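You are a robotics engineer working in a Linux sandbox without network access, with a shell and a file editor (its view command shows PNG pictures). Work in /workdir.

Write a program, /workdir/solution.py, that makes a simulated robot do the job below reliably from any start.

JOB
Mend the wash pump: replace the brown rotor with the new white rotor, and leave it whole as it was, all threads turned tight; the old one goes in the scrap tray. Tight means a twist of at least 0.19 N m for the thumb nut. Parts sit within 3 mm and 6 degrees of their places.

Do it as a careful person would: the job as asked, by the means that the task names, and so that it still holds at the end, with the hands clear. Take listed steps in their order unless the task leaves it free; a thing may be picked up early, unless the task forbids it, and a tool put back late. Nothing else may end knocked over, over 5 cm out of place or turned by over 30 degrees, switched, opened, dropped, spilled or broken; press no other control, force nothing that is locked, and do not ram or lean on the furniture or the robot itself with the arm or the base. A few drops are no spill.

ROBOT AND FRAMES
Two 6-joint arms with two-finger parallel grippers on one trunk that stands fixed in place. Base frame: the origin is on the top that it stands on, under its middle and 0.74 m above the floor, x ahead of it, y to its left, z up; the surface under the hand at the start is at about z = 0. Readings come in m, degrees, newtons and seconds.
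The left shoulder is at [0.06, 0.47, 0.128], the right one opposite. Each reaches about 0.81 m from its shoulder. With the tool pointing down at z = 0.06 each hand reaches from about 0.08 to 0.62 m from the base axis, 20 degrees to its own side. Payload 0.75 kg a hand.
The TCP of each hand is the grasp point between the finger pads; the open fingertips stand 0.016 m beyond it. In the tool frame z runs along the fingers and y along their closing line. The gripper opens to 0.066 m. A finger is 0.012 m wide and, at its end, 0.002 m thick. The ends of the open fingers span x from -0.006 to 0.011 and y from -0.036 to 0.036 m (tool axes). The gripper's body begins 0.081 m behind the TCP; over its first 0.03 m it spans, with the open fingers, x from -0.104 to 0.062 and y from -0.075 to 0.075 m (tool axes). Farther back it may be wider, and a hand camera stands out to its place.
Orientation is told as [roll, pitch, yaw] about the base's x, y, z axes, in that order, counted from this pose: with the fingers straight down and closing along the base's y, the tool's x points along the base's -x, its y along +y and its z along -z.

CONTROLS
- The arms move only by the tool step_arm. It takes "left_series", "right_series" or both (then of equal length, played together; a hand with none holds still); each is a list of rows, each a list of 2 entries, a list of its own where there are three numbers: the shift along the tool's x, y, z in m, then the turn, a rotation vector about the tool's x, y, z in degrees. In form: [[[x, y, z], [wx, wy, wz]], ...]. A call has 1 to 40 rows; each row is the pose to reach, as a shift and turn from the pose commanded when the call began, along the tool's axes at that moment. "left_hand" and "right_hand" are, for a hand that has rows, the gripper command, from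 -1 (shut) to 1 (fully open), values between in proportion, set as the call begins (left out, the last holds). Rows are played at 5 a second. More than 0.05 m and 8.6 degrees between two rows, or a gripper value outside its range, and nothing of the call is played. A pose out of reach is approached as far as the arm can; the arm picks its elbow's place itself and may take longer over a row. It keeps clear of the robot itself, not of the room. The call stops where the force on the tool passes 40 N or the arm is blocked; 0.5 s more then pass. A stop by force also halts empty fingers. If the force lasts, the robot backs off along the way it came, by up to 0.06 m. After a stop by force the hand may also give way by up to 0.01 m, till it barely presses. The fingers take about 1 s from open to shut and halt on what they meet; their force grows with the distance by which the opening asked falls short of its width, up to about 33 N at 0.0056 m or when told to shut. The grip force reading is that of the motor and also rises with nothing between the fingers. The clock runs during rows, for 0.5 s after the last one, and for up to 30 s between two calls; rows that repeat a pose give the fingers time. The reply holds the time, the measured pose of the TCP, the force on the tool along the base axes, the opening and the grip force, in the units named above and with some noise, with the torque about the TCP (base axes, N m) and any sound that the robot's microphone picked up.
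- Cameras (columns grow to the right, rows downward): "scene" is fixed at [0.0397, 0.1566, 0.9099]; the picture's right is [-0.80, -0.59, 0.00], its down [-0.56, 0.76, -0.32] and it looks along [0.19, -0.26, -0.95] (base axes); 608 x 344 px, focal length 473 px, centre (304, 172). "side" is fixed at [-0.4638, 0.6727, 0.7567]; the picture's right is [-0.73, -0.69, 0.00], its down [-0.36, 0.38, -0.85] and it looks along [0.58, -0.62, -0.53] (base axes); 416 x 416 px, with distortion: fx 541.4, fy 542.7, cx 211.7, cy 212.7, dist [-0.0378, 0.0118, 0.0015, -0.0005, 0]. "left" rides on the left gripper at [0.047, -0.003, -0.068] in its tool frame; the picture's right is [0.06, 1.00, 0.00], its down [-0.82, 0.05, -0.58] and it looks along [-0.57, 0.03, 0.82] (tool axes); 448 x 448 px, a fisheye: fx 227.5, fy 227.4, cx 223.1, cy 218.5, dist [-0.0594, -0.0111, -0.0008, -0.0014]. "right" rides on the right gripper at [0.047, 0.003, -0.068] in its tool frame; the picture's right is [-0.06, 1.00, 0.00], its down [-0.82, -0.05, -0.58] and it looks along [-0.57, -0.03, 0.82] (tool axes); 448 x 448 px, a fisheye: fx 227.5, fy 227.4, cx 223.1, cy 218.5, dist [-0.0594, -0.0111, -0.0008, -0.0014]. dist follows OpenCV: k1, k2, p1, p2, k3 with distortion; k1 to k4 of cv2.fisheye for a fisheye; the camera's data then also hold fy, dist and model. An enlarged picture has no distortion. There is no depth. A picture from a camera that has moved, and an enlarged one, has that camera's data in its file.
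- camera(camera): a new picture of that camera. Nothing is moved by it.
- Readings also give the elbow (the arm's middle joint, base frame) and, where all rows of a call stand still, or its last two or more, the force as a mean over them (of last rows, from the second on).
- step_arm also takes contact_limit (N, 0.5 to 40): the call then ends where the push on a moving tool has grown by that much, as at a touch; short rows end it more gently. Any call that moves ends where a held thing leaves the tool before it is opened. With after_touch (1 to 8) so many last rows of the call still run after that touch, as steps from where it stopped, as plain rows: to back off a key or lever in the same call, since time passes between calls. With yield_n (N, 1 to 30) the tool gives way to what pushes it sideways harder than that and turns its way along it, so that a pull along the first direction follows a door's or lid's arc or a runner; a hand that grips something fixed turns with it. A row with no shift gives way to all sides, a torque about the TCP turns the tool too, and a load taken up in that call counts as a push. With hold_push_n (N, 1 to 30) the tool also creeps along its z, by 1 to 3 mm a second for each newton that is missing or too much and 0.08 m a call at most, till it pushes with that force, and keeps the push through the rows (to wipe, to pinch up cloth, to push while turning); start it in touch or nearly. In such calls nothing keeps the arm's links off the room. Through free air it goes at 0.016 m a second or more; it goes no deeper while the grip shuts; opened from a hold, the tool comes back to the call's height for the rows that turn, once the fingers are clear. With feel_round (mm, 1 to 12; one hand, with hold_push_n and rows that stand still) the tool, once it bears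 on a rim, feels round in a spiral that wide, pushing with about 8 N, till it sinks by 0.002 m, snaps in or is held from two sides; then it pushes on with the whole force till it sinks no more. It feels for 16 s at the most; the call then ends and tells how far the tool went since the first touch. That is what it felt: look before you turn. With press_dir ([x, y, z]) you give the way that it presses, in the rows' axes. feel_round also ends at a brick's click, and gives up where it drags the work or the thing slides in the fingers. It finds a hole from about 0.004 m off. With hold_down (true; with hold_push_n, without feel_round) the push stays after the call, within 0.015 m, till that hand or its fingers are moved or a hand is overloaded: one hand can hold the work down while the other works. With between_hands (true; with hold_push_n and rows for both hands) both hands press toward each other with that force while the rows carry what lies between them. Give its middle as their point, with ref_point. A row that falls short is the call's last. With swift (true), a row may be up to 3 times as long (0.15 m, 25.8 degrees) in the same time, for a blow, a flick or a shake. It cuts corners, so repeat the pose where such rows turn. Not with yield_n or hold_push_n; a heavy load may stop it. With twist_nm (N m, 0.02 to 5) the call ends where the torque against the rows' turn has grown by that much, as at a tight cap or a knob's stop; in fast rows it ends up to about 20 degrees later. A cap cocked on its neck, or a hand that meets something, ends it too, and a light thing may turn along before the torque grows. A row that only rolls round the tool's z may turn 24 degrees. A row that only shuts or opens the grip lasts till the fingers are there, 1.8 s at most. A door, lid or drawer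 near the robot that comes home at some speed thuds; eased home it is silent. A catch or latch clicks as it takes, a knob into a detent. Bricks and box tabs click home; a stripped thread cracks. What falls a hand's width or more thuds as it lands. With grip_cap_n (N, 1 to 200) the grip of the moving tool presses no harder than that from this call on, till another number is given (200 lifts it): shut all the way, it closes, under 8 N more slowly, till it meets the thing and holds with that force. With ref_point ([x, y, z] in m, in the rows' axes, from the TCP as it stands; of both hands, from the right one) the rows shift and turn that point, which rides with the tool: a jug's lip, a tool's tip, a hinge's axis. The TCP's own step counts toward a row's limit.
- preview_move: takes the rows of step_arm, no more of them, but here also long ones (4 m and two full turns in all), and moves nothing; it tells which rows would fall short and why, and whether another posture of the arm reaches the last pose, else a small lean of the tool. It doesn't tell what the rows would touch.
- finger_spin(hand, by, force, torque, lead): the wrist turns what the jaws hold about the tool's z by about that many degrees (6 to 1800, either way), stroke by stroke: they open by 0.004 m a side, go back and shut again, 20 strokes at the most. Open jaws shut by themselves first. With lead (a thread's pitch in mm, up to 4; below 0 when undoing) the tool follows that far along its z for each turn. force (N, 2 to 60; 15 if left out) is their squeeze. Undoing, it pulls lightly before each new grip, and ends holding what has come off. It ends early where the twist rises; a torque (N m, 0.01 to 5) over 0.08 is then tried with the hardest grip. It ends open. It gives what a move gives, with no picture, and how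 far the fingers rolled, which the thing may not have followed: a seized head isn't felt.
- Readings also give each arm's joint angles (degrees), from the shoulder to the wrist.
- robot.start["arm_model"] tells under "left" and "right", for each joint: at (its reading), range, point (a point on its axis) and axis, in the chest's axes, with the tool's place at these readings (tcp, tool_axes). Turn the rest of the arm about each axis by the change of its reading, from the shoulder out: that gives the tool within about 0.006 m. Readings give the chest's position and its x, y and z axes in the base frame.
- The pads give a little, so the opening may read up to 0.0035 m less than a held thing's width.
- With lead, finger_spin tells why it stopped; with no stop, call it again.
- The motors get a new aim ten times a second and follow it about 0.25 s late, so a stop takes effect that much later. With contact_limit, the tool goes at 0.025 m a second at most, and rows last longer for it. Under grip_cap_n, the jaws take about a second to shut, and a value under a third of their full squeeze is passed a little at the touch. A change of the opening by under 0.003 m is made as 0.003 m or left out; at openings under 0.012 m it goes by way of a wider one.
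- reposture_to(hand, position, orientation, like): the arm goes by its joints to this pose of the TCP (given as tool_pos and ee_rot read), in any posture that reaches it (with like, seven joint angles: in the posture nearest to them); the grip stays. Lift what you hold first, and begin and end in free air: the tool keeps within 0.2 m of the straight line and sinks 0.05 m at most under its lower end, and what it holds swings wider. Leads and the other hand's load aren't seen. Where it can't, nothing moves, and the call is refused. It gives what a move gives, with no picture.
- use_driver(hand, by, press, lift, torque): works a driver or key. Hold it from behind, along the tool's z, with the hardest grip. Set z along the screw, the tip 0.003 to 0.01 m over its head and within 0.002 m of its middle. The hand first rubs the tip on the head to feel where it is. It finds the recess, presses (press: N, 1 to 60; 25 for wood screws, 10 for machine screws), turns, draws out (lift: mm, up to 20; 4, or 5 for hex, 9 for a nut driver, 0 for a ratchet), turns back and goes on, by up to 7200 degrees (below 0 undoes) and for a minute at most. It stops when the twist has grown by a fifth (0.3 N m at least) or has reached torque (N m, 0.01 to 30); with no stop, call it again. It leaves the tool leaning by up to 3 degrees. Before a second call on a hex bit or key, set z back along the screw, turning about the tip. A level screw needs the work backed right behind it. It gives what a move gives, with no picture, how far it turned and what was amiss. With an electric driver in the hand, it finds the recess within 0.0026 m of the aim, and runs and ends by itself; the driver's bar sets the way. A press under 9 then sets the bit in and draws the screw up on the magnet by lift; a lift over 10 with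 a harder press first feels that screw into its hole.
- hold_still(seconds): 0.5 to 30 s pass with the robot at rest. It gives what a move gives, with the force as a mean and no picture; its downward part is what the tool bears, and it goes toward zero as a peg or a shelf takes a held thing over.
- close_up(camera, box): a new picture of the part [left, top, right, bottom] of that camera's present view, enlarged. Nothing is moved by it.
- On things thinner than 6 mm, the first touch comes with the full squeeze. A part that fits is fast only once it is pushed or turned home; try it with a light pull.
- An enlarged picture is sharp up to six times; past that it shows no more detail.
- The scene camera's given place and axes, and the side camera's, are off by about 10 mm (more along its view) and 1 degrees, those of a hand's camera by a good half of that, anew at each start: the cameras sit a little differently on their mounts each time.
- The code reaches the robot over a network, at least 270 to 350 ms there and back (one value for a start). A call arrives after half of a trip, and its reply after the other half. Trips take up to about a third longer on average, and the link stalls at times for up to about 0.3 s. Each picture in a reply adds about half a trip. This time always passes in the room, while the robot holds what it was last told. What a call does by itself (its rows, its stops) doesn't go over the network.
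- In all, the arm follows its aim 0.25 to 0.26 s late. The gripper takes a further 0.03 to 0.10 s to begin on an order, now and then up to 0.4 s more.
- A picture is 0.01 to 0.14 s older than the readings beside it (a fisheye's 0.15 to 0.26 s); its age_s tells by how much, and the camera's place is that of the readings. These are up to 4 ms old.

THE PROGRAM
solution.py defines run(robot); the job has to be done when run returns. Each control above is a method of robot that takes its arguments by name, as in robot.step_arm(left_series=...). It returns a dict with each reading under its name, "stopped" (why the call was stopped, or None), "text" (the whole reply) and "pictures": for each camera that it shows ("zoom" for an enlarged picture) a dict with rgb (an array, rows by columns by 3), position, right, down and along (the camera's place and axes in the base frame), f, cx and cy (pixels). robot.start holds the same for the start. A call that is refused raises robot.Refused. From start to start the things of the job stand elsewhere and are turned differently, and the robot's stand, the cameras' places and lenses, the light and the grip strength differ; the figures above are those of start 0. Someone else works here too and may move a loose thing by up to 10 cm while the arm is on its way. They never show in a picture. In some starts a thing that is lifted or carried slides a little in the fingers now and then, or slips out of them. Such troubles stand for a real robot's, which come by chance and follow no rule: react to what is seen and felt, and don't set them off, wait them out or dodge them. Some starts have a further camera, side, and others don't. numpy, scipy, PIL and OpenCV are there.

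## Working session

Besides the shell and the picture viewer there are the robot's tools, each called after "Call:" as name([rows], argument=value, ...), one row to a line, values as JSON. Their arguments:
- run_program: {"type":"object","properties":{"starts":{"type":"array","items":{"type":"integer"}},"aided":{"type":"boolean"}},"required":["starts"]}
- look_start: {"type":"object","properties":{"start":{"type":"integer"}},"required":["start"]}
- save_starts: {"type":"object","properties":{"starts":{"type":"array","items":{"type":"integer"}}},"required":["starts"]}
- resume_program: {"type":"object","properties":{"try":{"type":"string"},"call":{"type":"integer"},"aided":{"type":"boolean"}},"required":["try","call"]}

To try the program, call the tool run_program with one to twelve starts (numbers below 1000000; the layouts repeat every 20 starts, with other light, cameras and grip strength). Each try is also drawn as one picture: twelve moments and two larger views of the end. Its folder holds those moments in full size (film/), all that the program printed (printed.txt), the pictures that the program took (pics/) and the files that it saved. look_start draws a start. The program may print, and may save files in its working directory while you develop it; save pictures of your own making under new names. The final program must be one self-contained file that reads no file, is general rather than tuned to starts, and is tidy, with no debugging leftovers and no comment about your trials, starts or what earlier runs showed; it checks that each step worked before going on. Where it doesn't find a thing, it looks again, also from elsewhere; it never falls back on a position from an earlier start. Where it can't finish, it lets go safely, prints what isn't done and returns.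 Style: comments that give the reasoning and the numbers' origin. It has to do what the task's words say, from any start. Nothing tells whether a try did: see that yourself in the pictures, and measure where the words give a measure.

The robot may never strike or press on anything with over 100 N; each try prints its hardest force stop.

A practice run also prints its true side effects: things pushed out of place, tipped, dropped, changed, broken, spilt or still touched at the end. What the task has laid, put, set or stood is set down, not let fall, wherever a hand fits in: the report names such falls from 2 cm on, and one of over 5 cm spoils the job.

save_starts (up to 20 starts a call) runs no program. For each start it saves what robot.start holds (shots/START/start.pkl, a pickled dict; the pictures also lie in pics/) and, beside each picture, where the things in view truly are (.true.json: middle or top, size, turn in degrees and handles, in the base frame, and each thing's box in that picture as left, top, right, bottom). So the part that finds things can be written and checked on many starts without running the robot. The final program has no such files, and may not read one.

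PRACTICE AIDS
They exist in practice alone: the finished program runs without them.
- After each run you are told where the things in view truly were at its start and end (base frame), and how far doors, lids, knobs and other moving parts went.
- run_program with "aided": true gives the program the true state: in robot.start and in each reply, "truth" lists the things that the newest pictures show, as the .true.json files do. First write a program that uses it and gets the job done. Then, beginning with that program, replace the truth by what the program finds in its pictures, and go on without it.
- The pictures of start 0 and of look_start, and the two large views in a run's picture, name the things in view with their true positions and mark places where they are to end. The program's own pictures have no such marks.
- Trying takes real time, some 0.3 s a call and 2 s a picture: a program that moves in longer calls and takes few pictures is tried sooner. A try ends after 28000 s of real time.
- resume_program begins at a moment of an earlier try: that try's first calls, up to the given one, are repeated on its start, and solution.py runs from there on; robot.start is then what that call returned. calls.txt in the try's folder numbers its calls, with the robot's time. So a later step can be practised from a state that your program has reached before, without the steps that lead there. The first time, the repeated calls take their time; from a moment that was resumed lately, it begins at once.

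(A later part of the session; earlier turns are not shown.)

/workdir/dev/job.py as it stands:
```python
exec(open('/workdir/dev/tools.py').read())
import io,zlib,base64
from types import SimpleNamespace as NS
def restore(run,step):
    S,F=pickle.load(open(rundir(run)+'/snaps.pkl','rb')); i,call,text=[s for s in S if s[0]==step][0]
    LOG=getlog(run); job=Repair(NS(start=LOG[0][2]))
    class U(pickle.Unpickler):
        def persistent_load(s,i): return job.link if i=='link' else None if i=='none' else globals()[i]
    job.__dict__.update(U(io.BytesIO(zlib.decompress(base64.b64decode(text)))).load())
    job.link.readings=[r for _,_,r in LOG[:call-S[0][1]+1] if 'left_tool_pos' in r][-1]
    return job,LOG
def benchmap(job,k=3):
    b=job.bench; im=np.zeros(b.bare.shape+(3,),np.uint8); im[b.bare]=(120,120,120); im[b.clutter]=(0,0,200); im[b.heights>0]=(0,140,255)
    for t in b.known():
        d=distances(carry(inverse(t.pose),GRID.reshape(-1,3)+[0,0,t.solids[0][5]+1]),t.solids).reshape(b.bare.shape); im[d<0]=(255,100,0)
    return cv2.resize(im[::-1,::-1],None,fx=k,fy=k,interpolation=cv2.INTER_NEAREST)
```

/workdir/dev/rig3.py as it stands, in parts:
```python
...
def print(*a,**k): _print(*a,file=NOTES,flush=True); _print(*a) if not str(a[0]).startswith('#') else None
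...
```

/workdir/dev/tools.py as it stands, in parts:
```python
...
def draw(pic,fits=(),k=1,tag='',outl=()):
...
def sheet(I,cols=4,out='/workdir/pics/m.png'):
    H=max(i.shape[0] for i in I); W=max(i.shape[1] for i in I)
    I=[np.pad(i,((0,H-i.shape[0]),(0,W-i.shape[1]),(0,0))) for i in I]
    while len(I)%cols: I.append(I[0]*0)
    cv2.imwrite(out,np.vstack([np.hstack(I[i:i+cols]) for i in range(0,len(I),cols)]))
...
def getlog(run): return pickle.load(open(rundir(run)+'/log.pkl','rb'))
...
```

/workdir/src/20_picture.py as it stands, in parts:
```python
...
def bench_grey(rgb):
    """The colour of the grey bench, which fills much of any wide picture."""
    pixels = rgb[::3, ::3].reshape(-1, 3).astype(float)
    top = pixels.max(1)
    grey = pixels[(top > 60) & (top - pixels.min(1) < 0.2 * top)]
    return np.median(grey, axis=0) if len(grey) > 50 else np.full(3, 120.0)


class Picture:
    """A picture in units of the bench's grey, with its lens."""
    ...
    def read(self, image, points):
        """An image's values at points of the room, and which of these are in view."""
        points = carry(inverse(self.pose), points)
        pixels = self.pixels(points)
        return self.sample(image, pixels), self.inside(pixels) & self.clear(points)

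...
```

View /workdir/pics/m1.png

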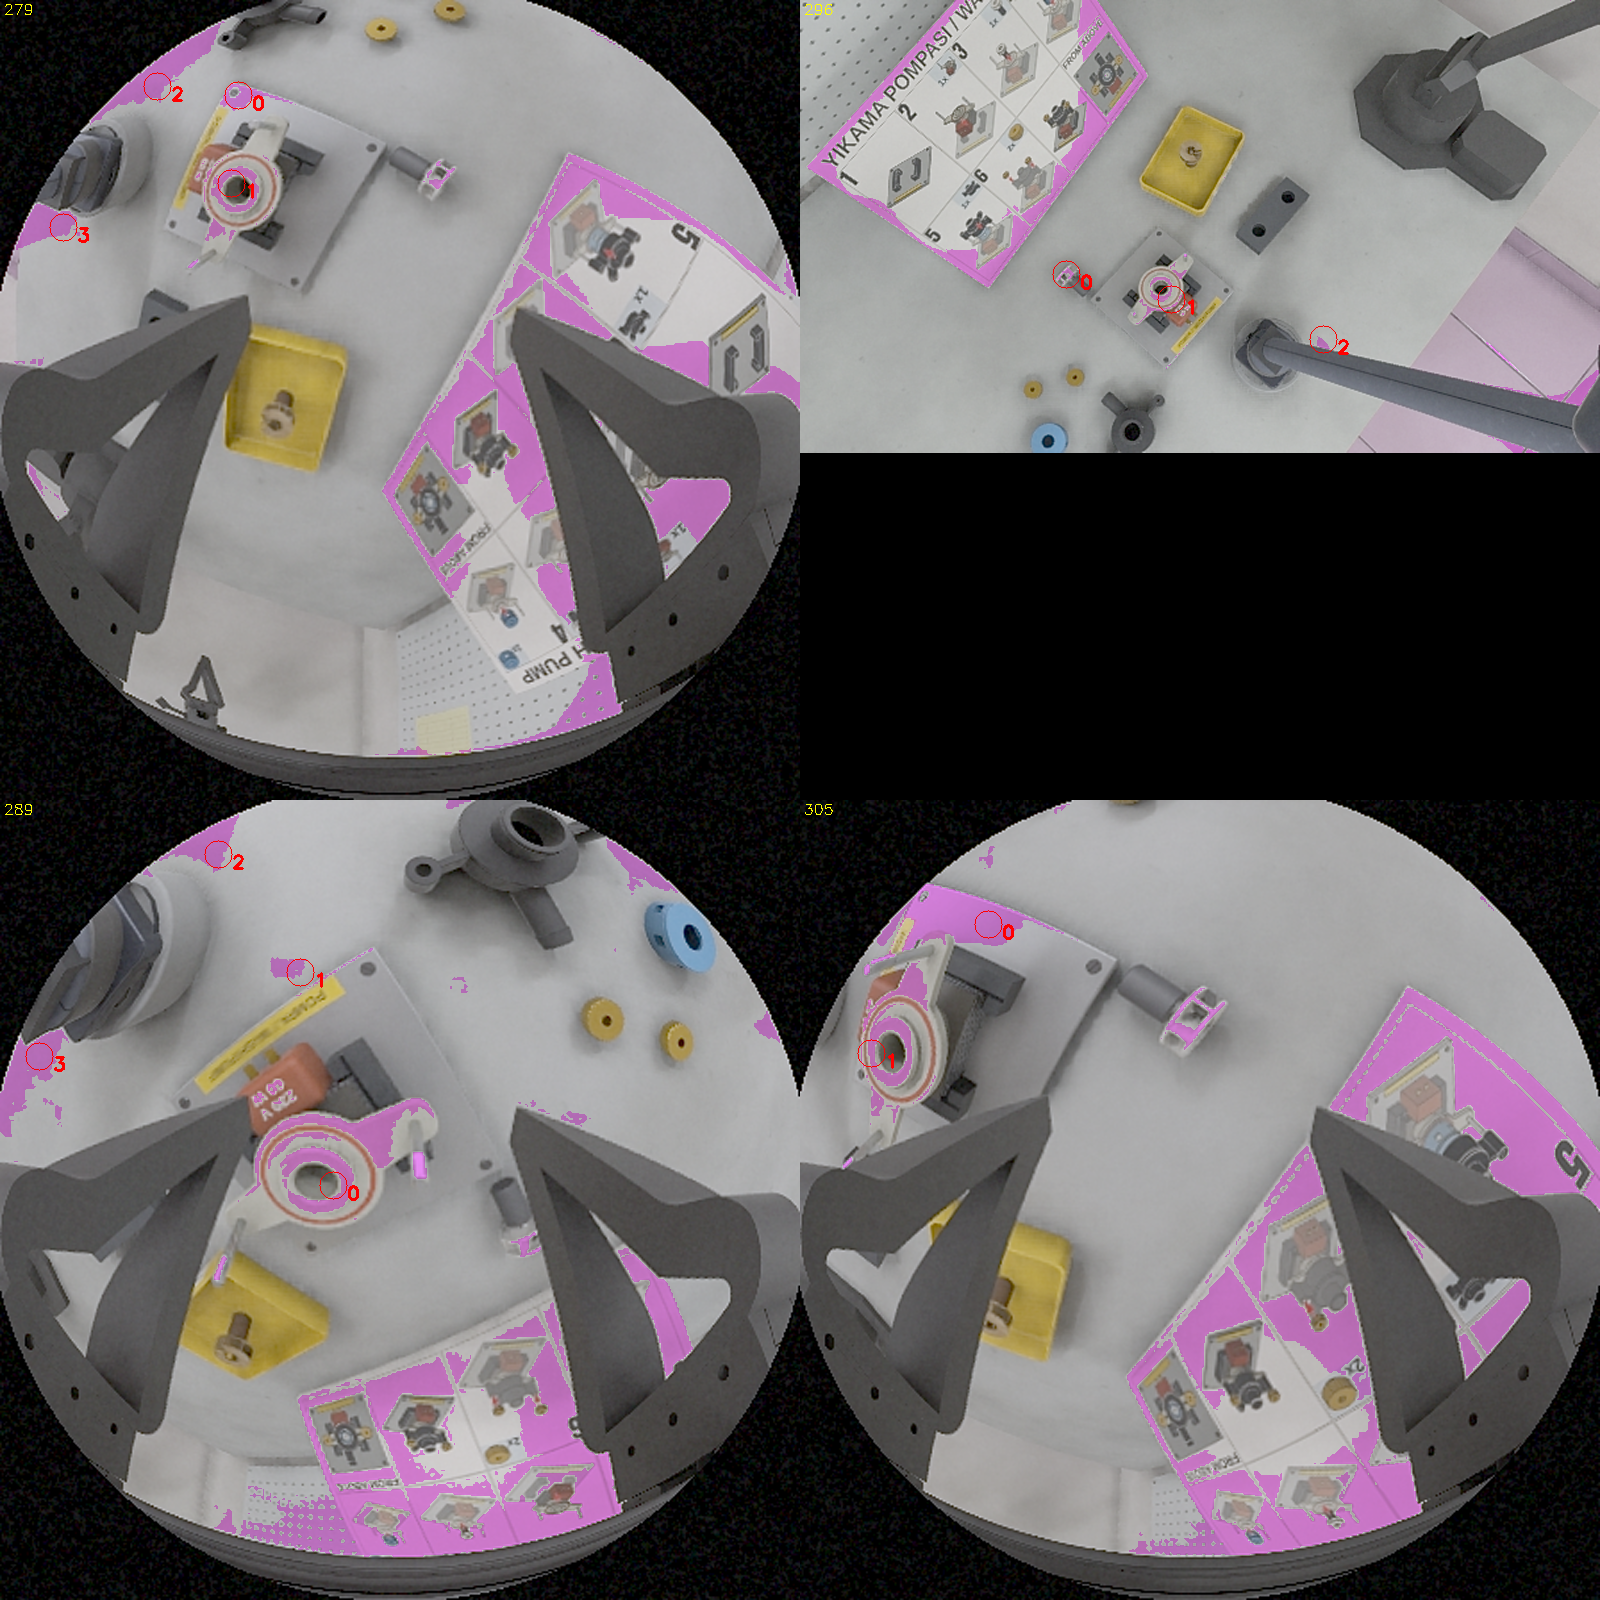

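View /workdir/pics/m.png

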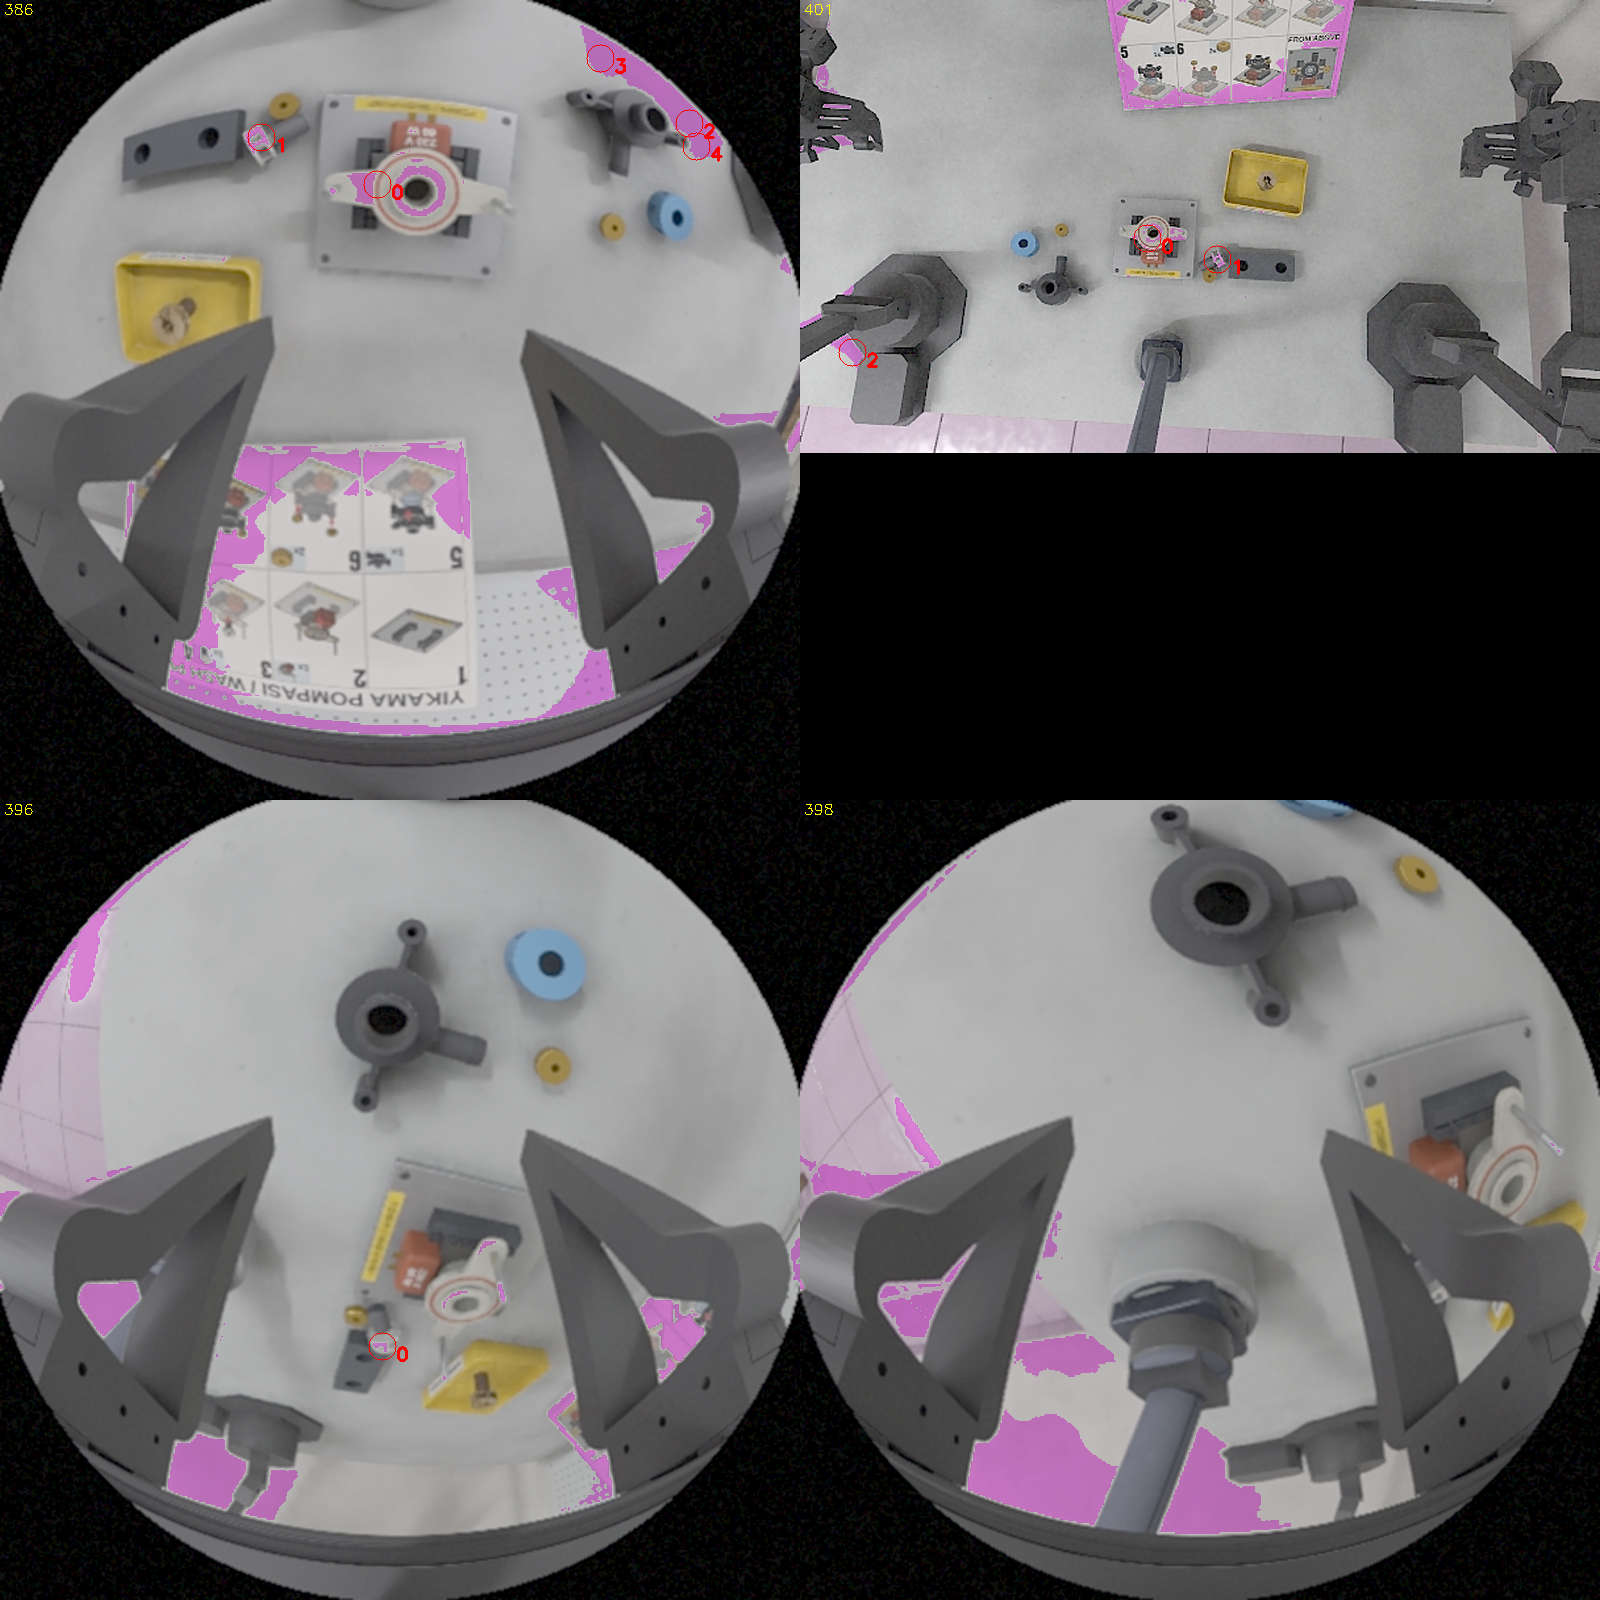

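```bash
cd /workdir && cat > /tmp/f.py <<'EOF'
exec(open('/workdir/dev/job.py').read())
I=[]
for d in ('20','21','22','24','31','29'):
    LOG=getlog('/workdir/runs/018_start'+d); N=[n for n in range(len(LOG)) if LOG[n][1].get('camera')=='scene']; print(d,N)
    P=[Picture(LOG[n][2]['pictures']['scene'],bench_grey(LOG[n][2]['pictures']['scene']['rgb'])) for n in N]
    a,b=P[0],P[-1]; diff=np.abs(np.log(cv2.GaussianBlur(a.rgb,(0,0),0.7)+0.1)-np.log(cv2.GaussianBlur(b.rgb,(0,0),0.7)+0.1)).max(-1)
    print(np.median(diff),np.percentile(diff,90))
    I+=[draw(b,k=1.4,tag=d),cv2.resize(cv2.applyColorMap(np.clip(diff*600,0,255).astype(np.uint8),cv2.COLORMAP_INFERNO),None,fx=1.4,fy=1.4)]
sheet(I[:8],2)
EOF
python /tmp/f.py
```

```text
20 [3, 4, 240, 296, 396, 480, 548]
0.01725676 0.05365127
21 [3, 4, 312, 342, 401, 500, 579]
0.024616674 0.10875022
22 [3, 4, 277, 360, 436]
0.017639369 0.0569261
24 [3, 4]
0.017085018 0.044396054
31 [4, 5, 302, 354, 371, 383, 399, 411, 464, 480, 493, 509, 521, 537, 550, 566, 578, 594, 606, 622, 634, 650, 662, 682, 695]
0.027194973 0.10878521
29 [3, 4, 291, 315]
0.022674479 0.07893227
```

View /workdir/pics/m.png

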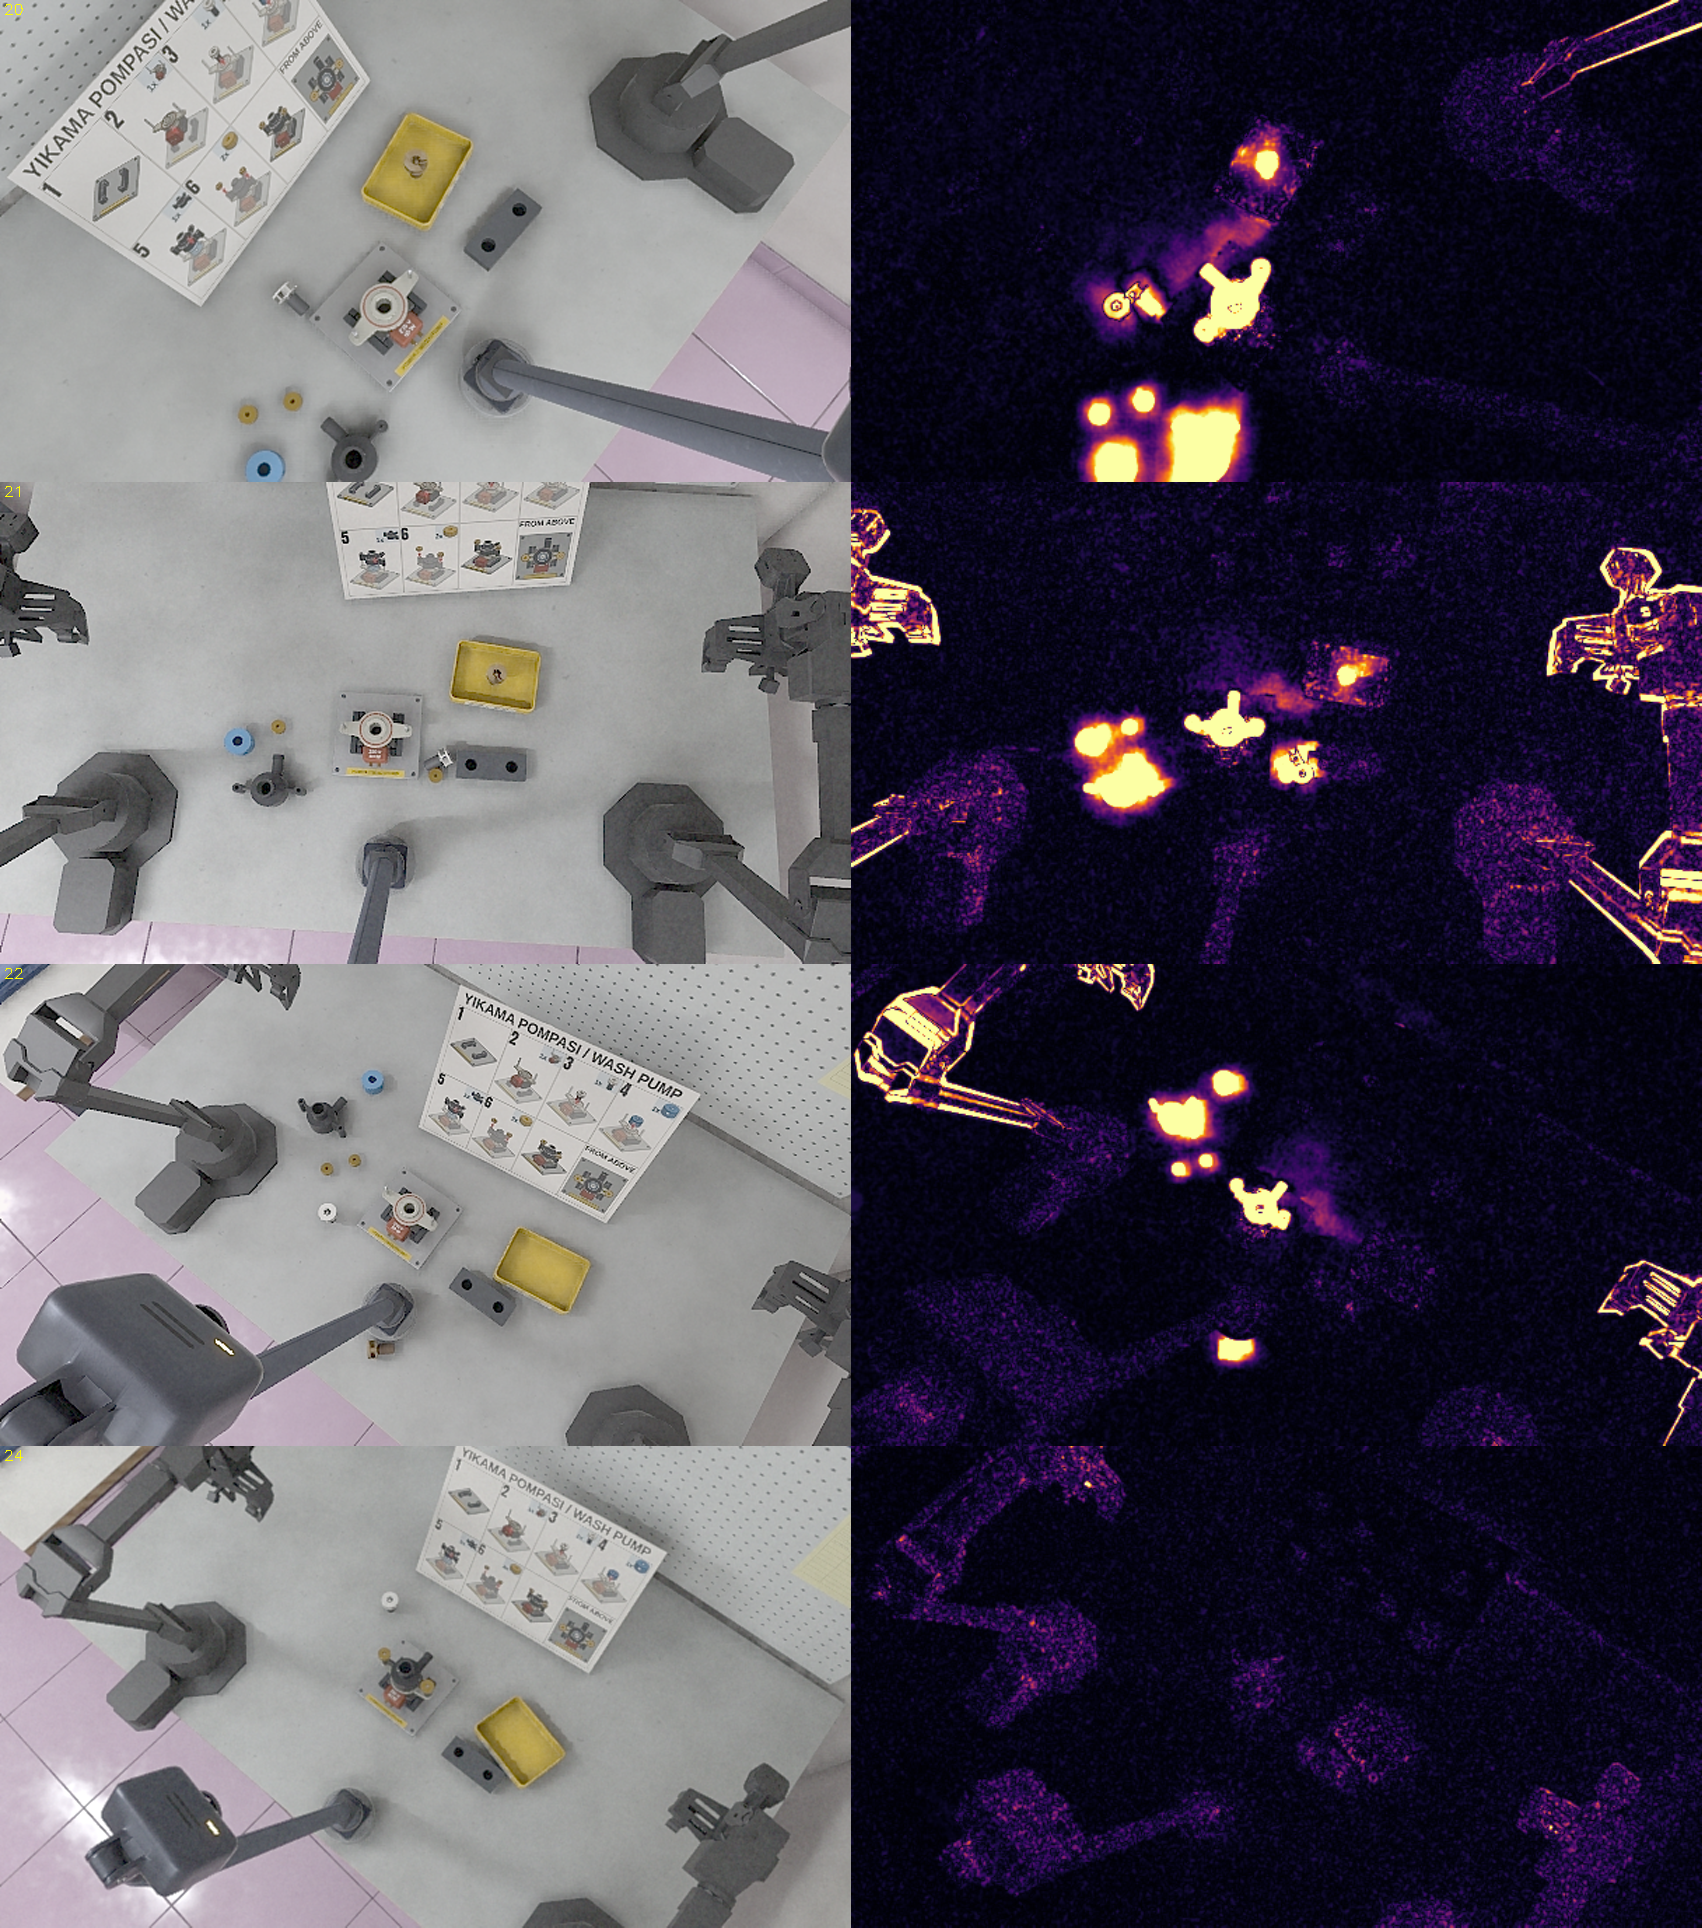

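```bash
cd /workdir; wc -l src/*.py; cat src/10_geometry.py src/20_picture.py
```

```text
   91 src/10_geometry.py
  285 src/20_picture.py
  286 src/30_parts.py
  309 src/40_arm.py
  188 src/50_bench.py
  225 src/60_job.py
  553 src/70_mend.py
 1937 total
from contextlib import suppress
from functools import partial

import cv2
import numpy as np
from scipy.spatial.transform import Rotation

# ---------------------------------------------------------------------------
# Frames. Lengths are in mm and angles in degrees; a pose is a 4 x 4 matrix.
# ---------------------------------------------------------------------------

UP = np.array([0.0, 0.0, 1.0])
FINGERS_DOWN = np.diag([-1.0, 1.0, -1.0])   # the tool's axes at roll = pitch = yaw = 0


def turn(vector):
    return cv2.Rodrigues(np.radians(np.array(vector, float)))[0]


def turn_vector(matrix):
    return Rotation.from_matrix(matrix[:3, :3]).as_rotvec(degrees=True)


def pose(place=(0, 0, 0), axes=np.eye(3)):
    matrix = np.eye(4)
    matrix[:3, :3], matrix[:3, 3] = axes, place
    return matrix


def inverse(matrix):
    return pose(-matrix[:3, :3].T @ matrix[:3, 3], matrix[:3, :3].T)


def carry(matrix, points):
    return np.asarray(points, float) @ matrix[:3, :3].T + matrix[:3, 3]


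def nudge(six):
    """The pose for a shift and a rotation vector."""
    return pose(six[:3], turn(six[3:]))


def six_of(matrix):
    return np.r_[matrix[:3, 3], turn_vector(matrix)]


def gap(target, actual):
    """The shift and the turn, in the outer frame's axes, that lead from one pose to another."""
    return np.r_[target[:3, 3] - actual[:3, 3], turn_vector(target[:3, :3] @ actual[:3, :3].T)]


def bridged(matrix, six):
    return pose(matrix[:3, 3] + six[:3], turn(six[3:]) @ matrix[:3, :3])


def pointing_down(place, yaw=0.0):
    return pose(place, turn([0, 0, yaw]) @ FINGERS_DOWN)


def shifted(matrix, by):
    return pose(matrix[:3, 3] + by, matrix[:3, :3])


def upright(place, yaw=0.0):
    return pose(place, turn([0, 0, yaw]))


def yaw_of(matrix):
    """The yaw of a part or of a tool that points down; both have y level."""
    return np.degrees(np.arctan2(-matrix[0, 1], matrix[1, 1]))


def tilt_of(matrix):
    """How far a part's axis is from upright; 180 less the slant of a tool."""
    return np.degrees(np.arccos(np.clip(matrix[2, 2], -1, 1)))


def unit(vectors):
    vectors = np.asarray(vectors, float)
    return vectors / (np.linalg.norm(vectors, axis=-1, keepdims=True) + 1e-12)


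def length(vector):
    return float(np.linalg.norm(vector))


def swing(start, end):
    """The shortest rotation that takes one direction to another."""
    axis = np.cross(start, end)
    return turn(unit(axis) * np.degrees(np.arctan2(length(axis), np.dot(start, end))))


# ---------------------------------------------------------------------------
# Pictures, and fitting a known outline to their edges.
# ---------------------------------------------------------------------------

TIP = 15.0   # how far the fingertips stand beyond the TCP

# Each edge is sought in the mix of red, green and blue that shows it best.
LIGHT, YELLOW, RED, BLUE = range(4)
MIXES = np.array([[1 / 3, 1 / 3, 1 / 3], [0.5, 0.5, -1], [1, -1, 0], [-1, 0, 1]], np.float32)


def bench_grey(rgb):
    """The colour of the grey bench, which fills much of any wide picture."""
    pixels = rgb[::3, ::3].reshape(-1, 3).astype(float)
    top = pixels.max(1)
    grey = pixels[(top > 60) & (top - pixels.min(1) < 0.2 * top)]
    return np.median(grey, axis=0) if len(grey) > 50 else np.full(3, 120.0)


class Picture:
    """A picture in units of the bench's grey, with its lens."""

    def __init__(self, data, grey):
        self.rgb = (data["rgb"] / grey).astype(np.float32)
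        self.mixes = self.rgb @ MIXES.T
        self.size = np.array(self.rgb.shape[1::-1])
        self.told = pose(1000 * np.asarray(data["position"]),
                         turn(turn_vector(np.stack([data[k] for k in ("right", "down", "along")], 1))))
        self.focal = np.array([data["f"], data.get("fy", data["f"])])
        self.centre = np.array([data["cx"], data["cy"]]) - 0.5   # pixel centres lie at halves
        self.fisheye = data["dist"] if data.get("model") == "fisheye" else None
        self.pose = self.told   # where the camera truly was, as far as that is known
        self.hand = None        # for a hand's camera: its pose in the tool's frame, and the opening

    def bend(self, angle):
        k = self.fisheye
        return angle * (1 + k[0] * angle ** 2 + k[1] * angle ** 4 + k[2] * angle ** 6 + k[3] * angle ** 8)

    def pixels(self, points):
        """Where points in the camera's frame appear."""
        points = np.asarray(points, float)
        if self.fisheye is None:
            flat = points[..., :2] / np.maximum(points[..., 2:], 1e-3)
        else:
            out = np.linalg.norm(points[..., :2], axis=-1, keepdims=True) + 1e-9
            angle = np.arctan2(out, points[..., 2:])
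            flat = points[..., :2] / out * np.where(angle < 1.3, self.bend(angle), 9.0)   # the formula folds back far out
        return flat * self.focal + self.centre

    def rays(self, pixels):
        """The directions, in the camera's frame, that pixels look along."""
        flat = (np.asarray(pixels, float) - self.centre) / self.focal
        if self.fisheye is None:
            return unit(np.concatenate([flat, np.ones_like(flat[..., :1])], -1))
        angles = np.linspace(0, 1.3, 200)
        angle = np.interp(np.linalg.norm(flat, axis=-1, keepdims=True), self.bend(angles), angles)
        return np.concatenate([unit(flat) * np.sin(angle), np.cos(angle)], -1)

    def inside(self, pixels, border=2):
        within = ((pixels >= border) & (pixels <= self.size - 1 - border)).all(-1)
        if self.fisheye is not None:   # its picture is round, and the rim's edge is no edge of a thing
            within &= np.linalg.norm(pixels - self.centre, axis=-1) < self.size[0] / 2 - border
        return within

    def sample(self, image, pixels):
        grid = pixels.reshape(len(pixels), -1, 2).astype(np.float32)
        values = cv2.remap(image, grid[..., 0], grid[..., 1], cv2.INTER_LINEAR, borderMode=cv2.BORDER_REPLICATE)
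        return values.reshape(pixels.shape[:-1] + image.shape[2:])

    def read(self, image, points):
        """An image's values at points of the room, and which of these are in view."""
        points = carry(inverse(self.pose), points)
        pixels = self.pixels(points)
        return self.sample(image, pixels), self.inside(pixels) & self.clear(points)

    def clear(self, rays):
        """Which rays pass well over the fingertips or between them."""
        if self.hand is None:
            return np.ones(rays.shape[:-1], bool)
        mount, width = self.hand
        rays = rays @ mount[:3, :3].T
        x, y, _ = np.moveaxis(mount[:3, 3] + rays * (TIP - mount[2, 3]) / np.maximum(rays[..., 2:], 1e-3), -1, 0)
        return (rays[..., 2] > 0) & ((x > 12) | (np.abs(y) < width / 2 - 5))

    def tint(self, name):
        """1 where the picture has a colour, else 0. Hues are taken relative to brightness."""
        light, _, red, blue = np.moveaxis(cv2.GaussianBlur(self.mixes, (0, 0), 0.6), -1, 0)
        warm, red = -blue / (light + 0.03), red / (light + 0.03)
        window = 2 * int(np.clip(55 * self.focal[0] / self.pose[2, 3], 10, 127)) + 1   # some 110 mm of the bench
        surround = cv2.medianBlur(np.clip(100 * light, 0, 255).astype(np.uint8), window) / 100
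        return {"yellow": (warm > 0.7) & (red < 0.6 * warm),    # brass, the label and the tray: warm 1.2
                "red": (red > 0.45) & (red > 0.6 * warm),       # the motor's coil: red 0.8
                "tan": (warm > 0.3) & (warm < 0.9) & (red < 0.6 * warm),
                "blue": warm < -0.35,
                "white": (light > np.maximum(1.1, 1.25 * surround)) & (np.abs(warm) < 0.3),   # the new rotor: light 1.5
                "black": (light < 0.45) & (np.abs(warm) < 0.4),
                "grey": (light > 0.5) & (light < 1.3) & (np.abs(warm) < 0.2) & (np.abs(red) < 0.12)
                }[name].astype(np.float32)


# An outline is an array with a row for each edge point: its place, the edge's
# direction, the direction to the side where the mix is higher, the mix, the
# least step that counts as an edge, and 1 if either side may be the higher.

def edge_rows(points, along, higher, mix, step, either=False):
    rows = np.zeros((len(points), 12))
    rows[:, :3], rows[:, 3:6], rows[:, 6:9], rows[:, 9:] = points, along, higher, (mix, step, either)
    return rows


def line(start, end, higher, mix=LIGHT, step=0.1, either=False, spacing=2.0):
    start, end = np.array(start, float), np.array(end, float)
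    count = max(2, int(length(end - start) / spacing))
    points = start + np.outer((np.arange(count) + 0.5) / count, end - start)
    return edge_rows(points, unit(end - start), higher, mix, step, either)


def circle(centre, radius, inner, mix=LIGHT, step=0.1, count=60, toward=None, span=90):
    """A level circle. inner is +1 where its inside is higher, -1 where lower, 0 if not known.

    With toward, only the arc within span degrees of that direction is given.
    """
    angles = np.arange(count) * 2 * np.pi / count
    out = np.stack([np.cos(angles), np.sin(angles), 0 * angles], 1)
    if toward is not None:
        out = out[out[:, :2] @ unit(toward[:2]) >= np.cos(np.radians(span))]
    return edge_rows(centre + radius * out, np.cross(UP, out), -out * (inner or 1), mix, step, inner == 0)


def flanks(start, end, radius, eye, inner, mix=LIGHT, step=0.1):
    """The two sides of a rod as the eye sees them."""
    start, end = np.array(start, float), np.array(end, float)
    axis = unit(end - start)
    to_eye = eye - start - axis * (axis @ (eye - start))
    rows = [np.zeros((0, 12))]
    for side in (-1, 1) if length(to_eye) > 1.3 * radius else ():
        out = turn(axis * side * np.degrees(np.arccos(radius / length(to_eye)))) @ unit(to_eye)
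        rows.append(line(start + radius * out, end + radius * out, -out * (inner or 1), mix, step, inner == 0, 1.5))
    return np.vstack(rows)


def drum(radius, low, high, eye, inner, mix=LIGHT, step=0.1, y=0.0):
    """The silhouette of an upright cylinder: the far rim of a face that shows, else its near rim."""
    to_eye = eye - (0, y, 0)
    wall = np.degrees(np.arccos(min(1.0, radius / (length(to_eye[:2]) + 1e-6))))
    rows = [flanks((0, y, low), (0, y, high), radius, eye, inner, mix, step)]
    for z, shows in ((low, eye[2] < low), (high, eye[2] > high)):
        rows.append(circle((0, y, z), radius, inner, mix, step, int(20 + 2.5 * radius),
                           -to_eye if shows else to_eye, 180 - wall if shows else wall))
    return np.vstack(rows)


def hidden(points, eye, solids, beyond=False):
    """Which points lie behind solids, or with beyond, in front of them.

    Solids are upright slabs with round ends: (x0, y0, x1, y1, radius, low, high).
    """
    covered = np.zeros(len(points), bool)
    ray = points - eye if beyond else eye - points
    rise = np.where(np.abs(ray[:, 2]) < 1e-6, 1e-6, ray[:, 2])
    for x0, y0, x1, y1, radius, low, high in solids:
        ends = np.clip((np.array([[low], [high]]) - points[:, 2]) / rise, 0, 1)
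        shares = np.linspace(ends[0], ends[1], 16)
        flat = points[:, :2] + shares[..., None] * ray[:, :2] - (x0, y0)
        spine = np.array([x1 - x0, y1 - y0], float)
        flat = flat - np.clip(flat @ spine / (spine @ spine + 1e-9), 0, 1)[..., None] * spine
        covered |= (np.linalg.norm(flat, axis=-1).min(0) < radius) & (np.abs(ends[1] - ends[0]) > 1e-4)
    return covered


def distances(points, solids):
    """How far points lie outside solids."""
    least = np.full(len(points), np.inf)
    for x0, y0, x1, y1, radius, low, high in solids:
        flat, spine = points[:, :2] - (x0, y0), np.array([x1 - x0, y1 - y0], float)
        flat = flat - np.clip(flat @ spine / (spine @ spine + 1e-9), 0, 1)[:, None] * spine
        outside = np.stack([np.linalg.norm(flat, axis=1) - radius, np.maximum(low - points[:, 2], points[:, 2] - high)])
        least = np.minimum(least, np.linalg.norm(np.maximum(outside, 0), axis=0) + np.minimum(outside.max(0), 0))
    return least


def in_picture(picture, rows, view):
    """Pixels of an outline under the pose view, and the normals toward the higher side."""
    points = carry(view, rows[:, :3])
    pixels = picture.pixels(points)
    along = unit(picture.pixels(points + 0.1 * rows[:, 3:6] @ view[:3, :3].T) - pixels)
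    higher = picture.pixels(points + 0.1 * rows[:, 6:9] @ view[:3, :3].T) - pixels
    normals = along[:, ::-1] * (1, -1)
    return pixels, normals * np.sign((normals * higher).sum(1))[:, None]


def best_shift(picture, rows, view, reach):
    """The shift in the picture, within reach pixels, that lays most of an outline on edges."""
    pixels, normals = in_picture(picture, rows, view)
    smooth = cv2.GaussianBlur(picture.mixes, (0, 0), 1.5)
    slopes = [cv2.Sobel(smooth, cv2.CV_32F, *order, ksize=3, scale=0.5) for order in ((1, 0), (0, 1))]
    steps = np.arange(-reach, reach + 1, 2 if reach > 12 else 1)
    shifts = np.stack(np.meshgrid(steps, steps), -1).reshape(-1, 2)
    votes = np.zeros(len(shifts))
    for pixel, normal, (mix, step, either) in zip(pixels, normals, rows[:, 9:]):
        at = np.rint(pixel + shifts).astype(int)
        seen = picture.inside(at)
        x, y = at[seen].T
        rise = normal[0] * slopes[0][y, x, int(mix)] + normal[1] * slopes[1][y, x, int(mix)]
        beside = np.abs(normal[1] * slopes[0][y, x, int(mix)] - normal[0] * slopes[1][y, x, int(mix)])
        votes[seen] += np.clip(((np.abs(rise) if either else rise) - 1.5 * beside) / (2 * step), 0, 1)
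    votes *= 1 - 0.1 * (shifts ** 2).sum(1) / reach ** 2   # of two like places, the nearer
    return shifts[np.argmax(votes)]


def nearest_edges(picture, rows, pixels, normals, spread):
    """How far along each normal the edge lies, and whether there is one."""
    offsets = np.arange(-2.5 * spread - 2, 2.5 * spread + 2.01, 0.5)
    along = normals[:, ::-1] * (1, -1)
    grid = pixels[:, None] + offsets[:, None] * normals[:, None]
    values = sum(picture.sample(picture.mixes, grid + k * along[:, None]) for k in (-1, 0, 1)) / 3
    values = np.take_along_axis(values, rows[:, 9].astype(int)[:, None, None], 2)[..., 0]
    rises = (values[:, 6:] + values[:, 5:-1] - values[:, 1:-5] - values[:, :-6]) / 2
    rises = np.where(rows[:, 11:] > 0, np.abs(rises), rises) / rows[:, 10:11]
    before, here, after = rises[:, :-2], rises[:, 1:-1], rises[:, 2:]
    offsets = offsets[4:-4]
    worth = np.where((here >= before) & (here > after) & (here > 1), np.sqrt(np.abs(here)), 0)
    best = np.argmax(worth * np.exp(-0.5 * (offsets / spread) ** 2), 1)
    pick = np.arange(len(rows)), best
    vertex = 0.5 * (before[pick] - after[pick]) / np.minimum(before[pick] - 2 * here[pick] + after[pick], -1e-6)
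    return offsets[best] + 0.5 * np.clip(vertex, -1, 1), worth[pick] > 0


class Fit:
    """The pose of a known outline in the camera's frame.

    outline(view) gives the edge points that can be seen under that pose. slack
    tells how far off the guess may be (shift and turn in the part's own axes,
    one standard deviation). The guess is first moved bodily by up to reach
    pixels, then drawn to ever nearer edges by robust least squares. The true
    edges may stray from the outline by rough millimetres, as a knurl does.
    """

    def __init__(self, picture, outline, guess, slack, reach, rough):
        self.view, self.share, self.count = guess, 0.0, 0
        stray = max(1.0, rough * picture.focal[0] / length(guess[:3, 3]))
        self.doubt = np.array(slack, float)
        prior = np.diag(1 / np.maximum(self.doubt, 1e-4) ** 2)
        state = np.zeros(6)
        for spread in ([None, 8] if reach else []) + [max(spread, 1.5 * stray - 0.5) for spread in (6, 4, 3, 2, 1.5, 1, 1)]:
            rows = outline(self.view)
            pixels, normals = in_picture(picture, rows, self.view)
            seen = picture.inside(pixels, 3)
            if seen.sum() < 8:
                self.share = 0.0
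                return
            rows, pixels, normals = rows[seen], pixels[seen], normals[seen]
            if spread is None:
                gaps, found = normals @ best_shift(picture, rows, self.view, reach), np.ones(len(rows), bool)
            else:
                gaps, found = nearest_edges(picture, rows, pixels, normals, spread)
            targets = pixels + gaps[:, None] * normals

            def misses(six):
                return ((picture.pixels(carry(guess @ nudge(six), rows[:, :3])) - targets) * normals).sum(1)

            for _ in range(4):
                miss = misses(state)
                slope = np.stack([(misses(state + 1e-3 * e) - miss) / 1e-3 for e in np.eye(6)], 1)
                # Neighbouring points share their errors, so each counts as good to about a pixel.
                weight = found / (1 + (miss / (0.5 * (spread or 99))) ** 2) / (spread or 3) ** 2
                normal = slope.T @ (weight[:, None] * slope) + prior
                state = state - np.linalg.solve(normal, slope.T @ (weight * miss) + prior @ state)
            self.view = guess @ nudge(state)
            self.rows, self.targets, self.miss = rows, targets, misses(state)
            self.matched = found & (np.abs(self.miss) < 1.2 * stray)
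            self.count, self.share = int(self.matched.sum()), float(self.matched.mean())
            self.covariance = np.linalg.inv(normal)
            self.doubt = np.sqrt(np.diag(self.covariance))


def best_fit(picture, outline, guess, slack, reach=0, depths=(0,), rough=0.1):
    """A fit that is sought farther afield, and from nearer and farther guesses, while too few edges match."""
    best = Fit(picture, outline, guess, slack, 0, rough)
    for depth in depths:
        if best.share < 0.8 and (reach or depth):
            fit = Fit(picture, outline, shifted(guess, depth * unit(guess[:3, 3])), slack, reach, rough)
            best = fit if fit.share > best.share else best
    return best
```

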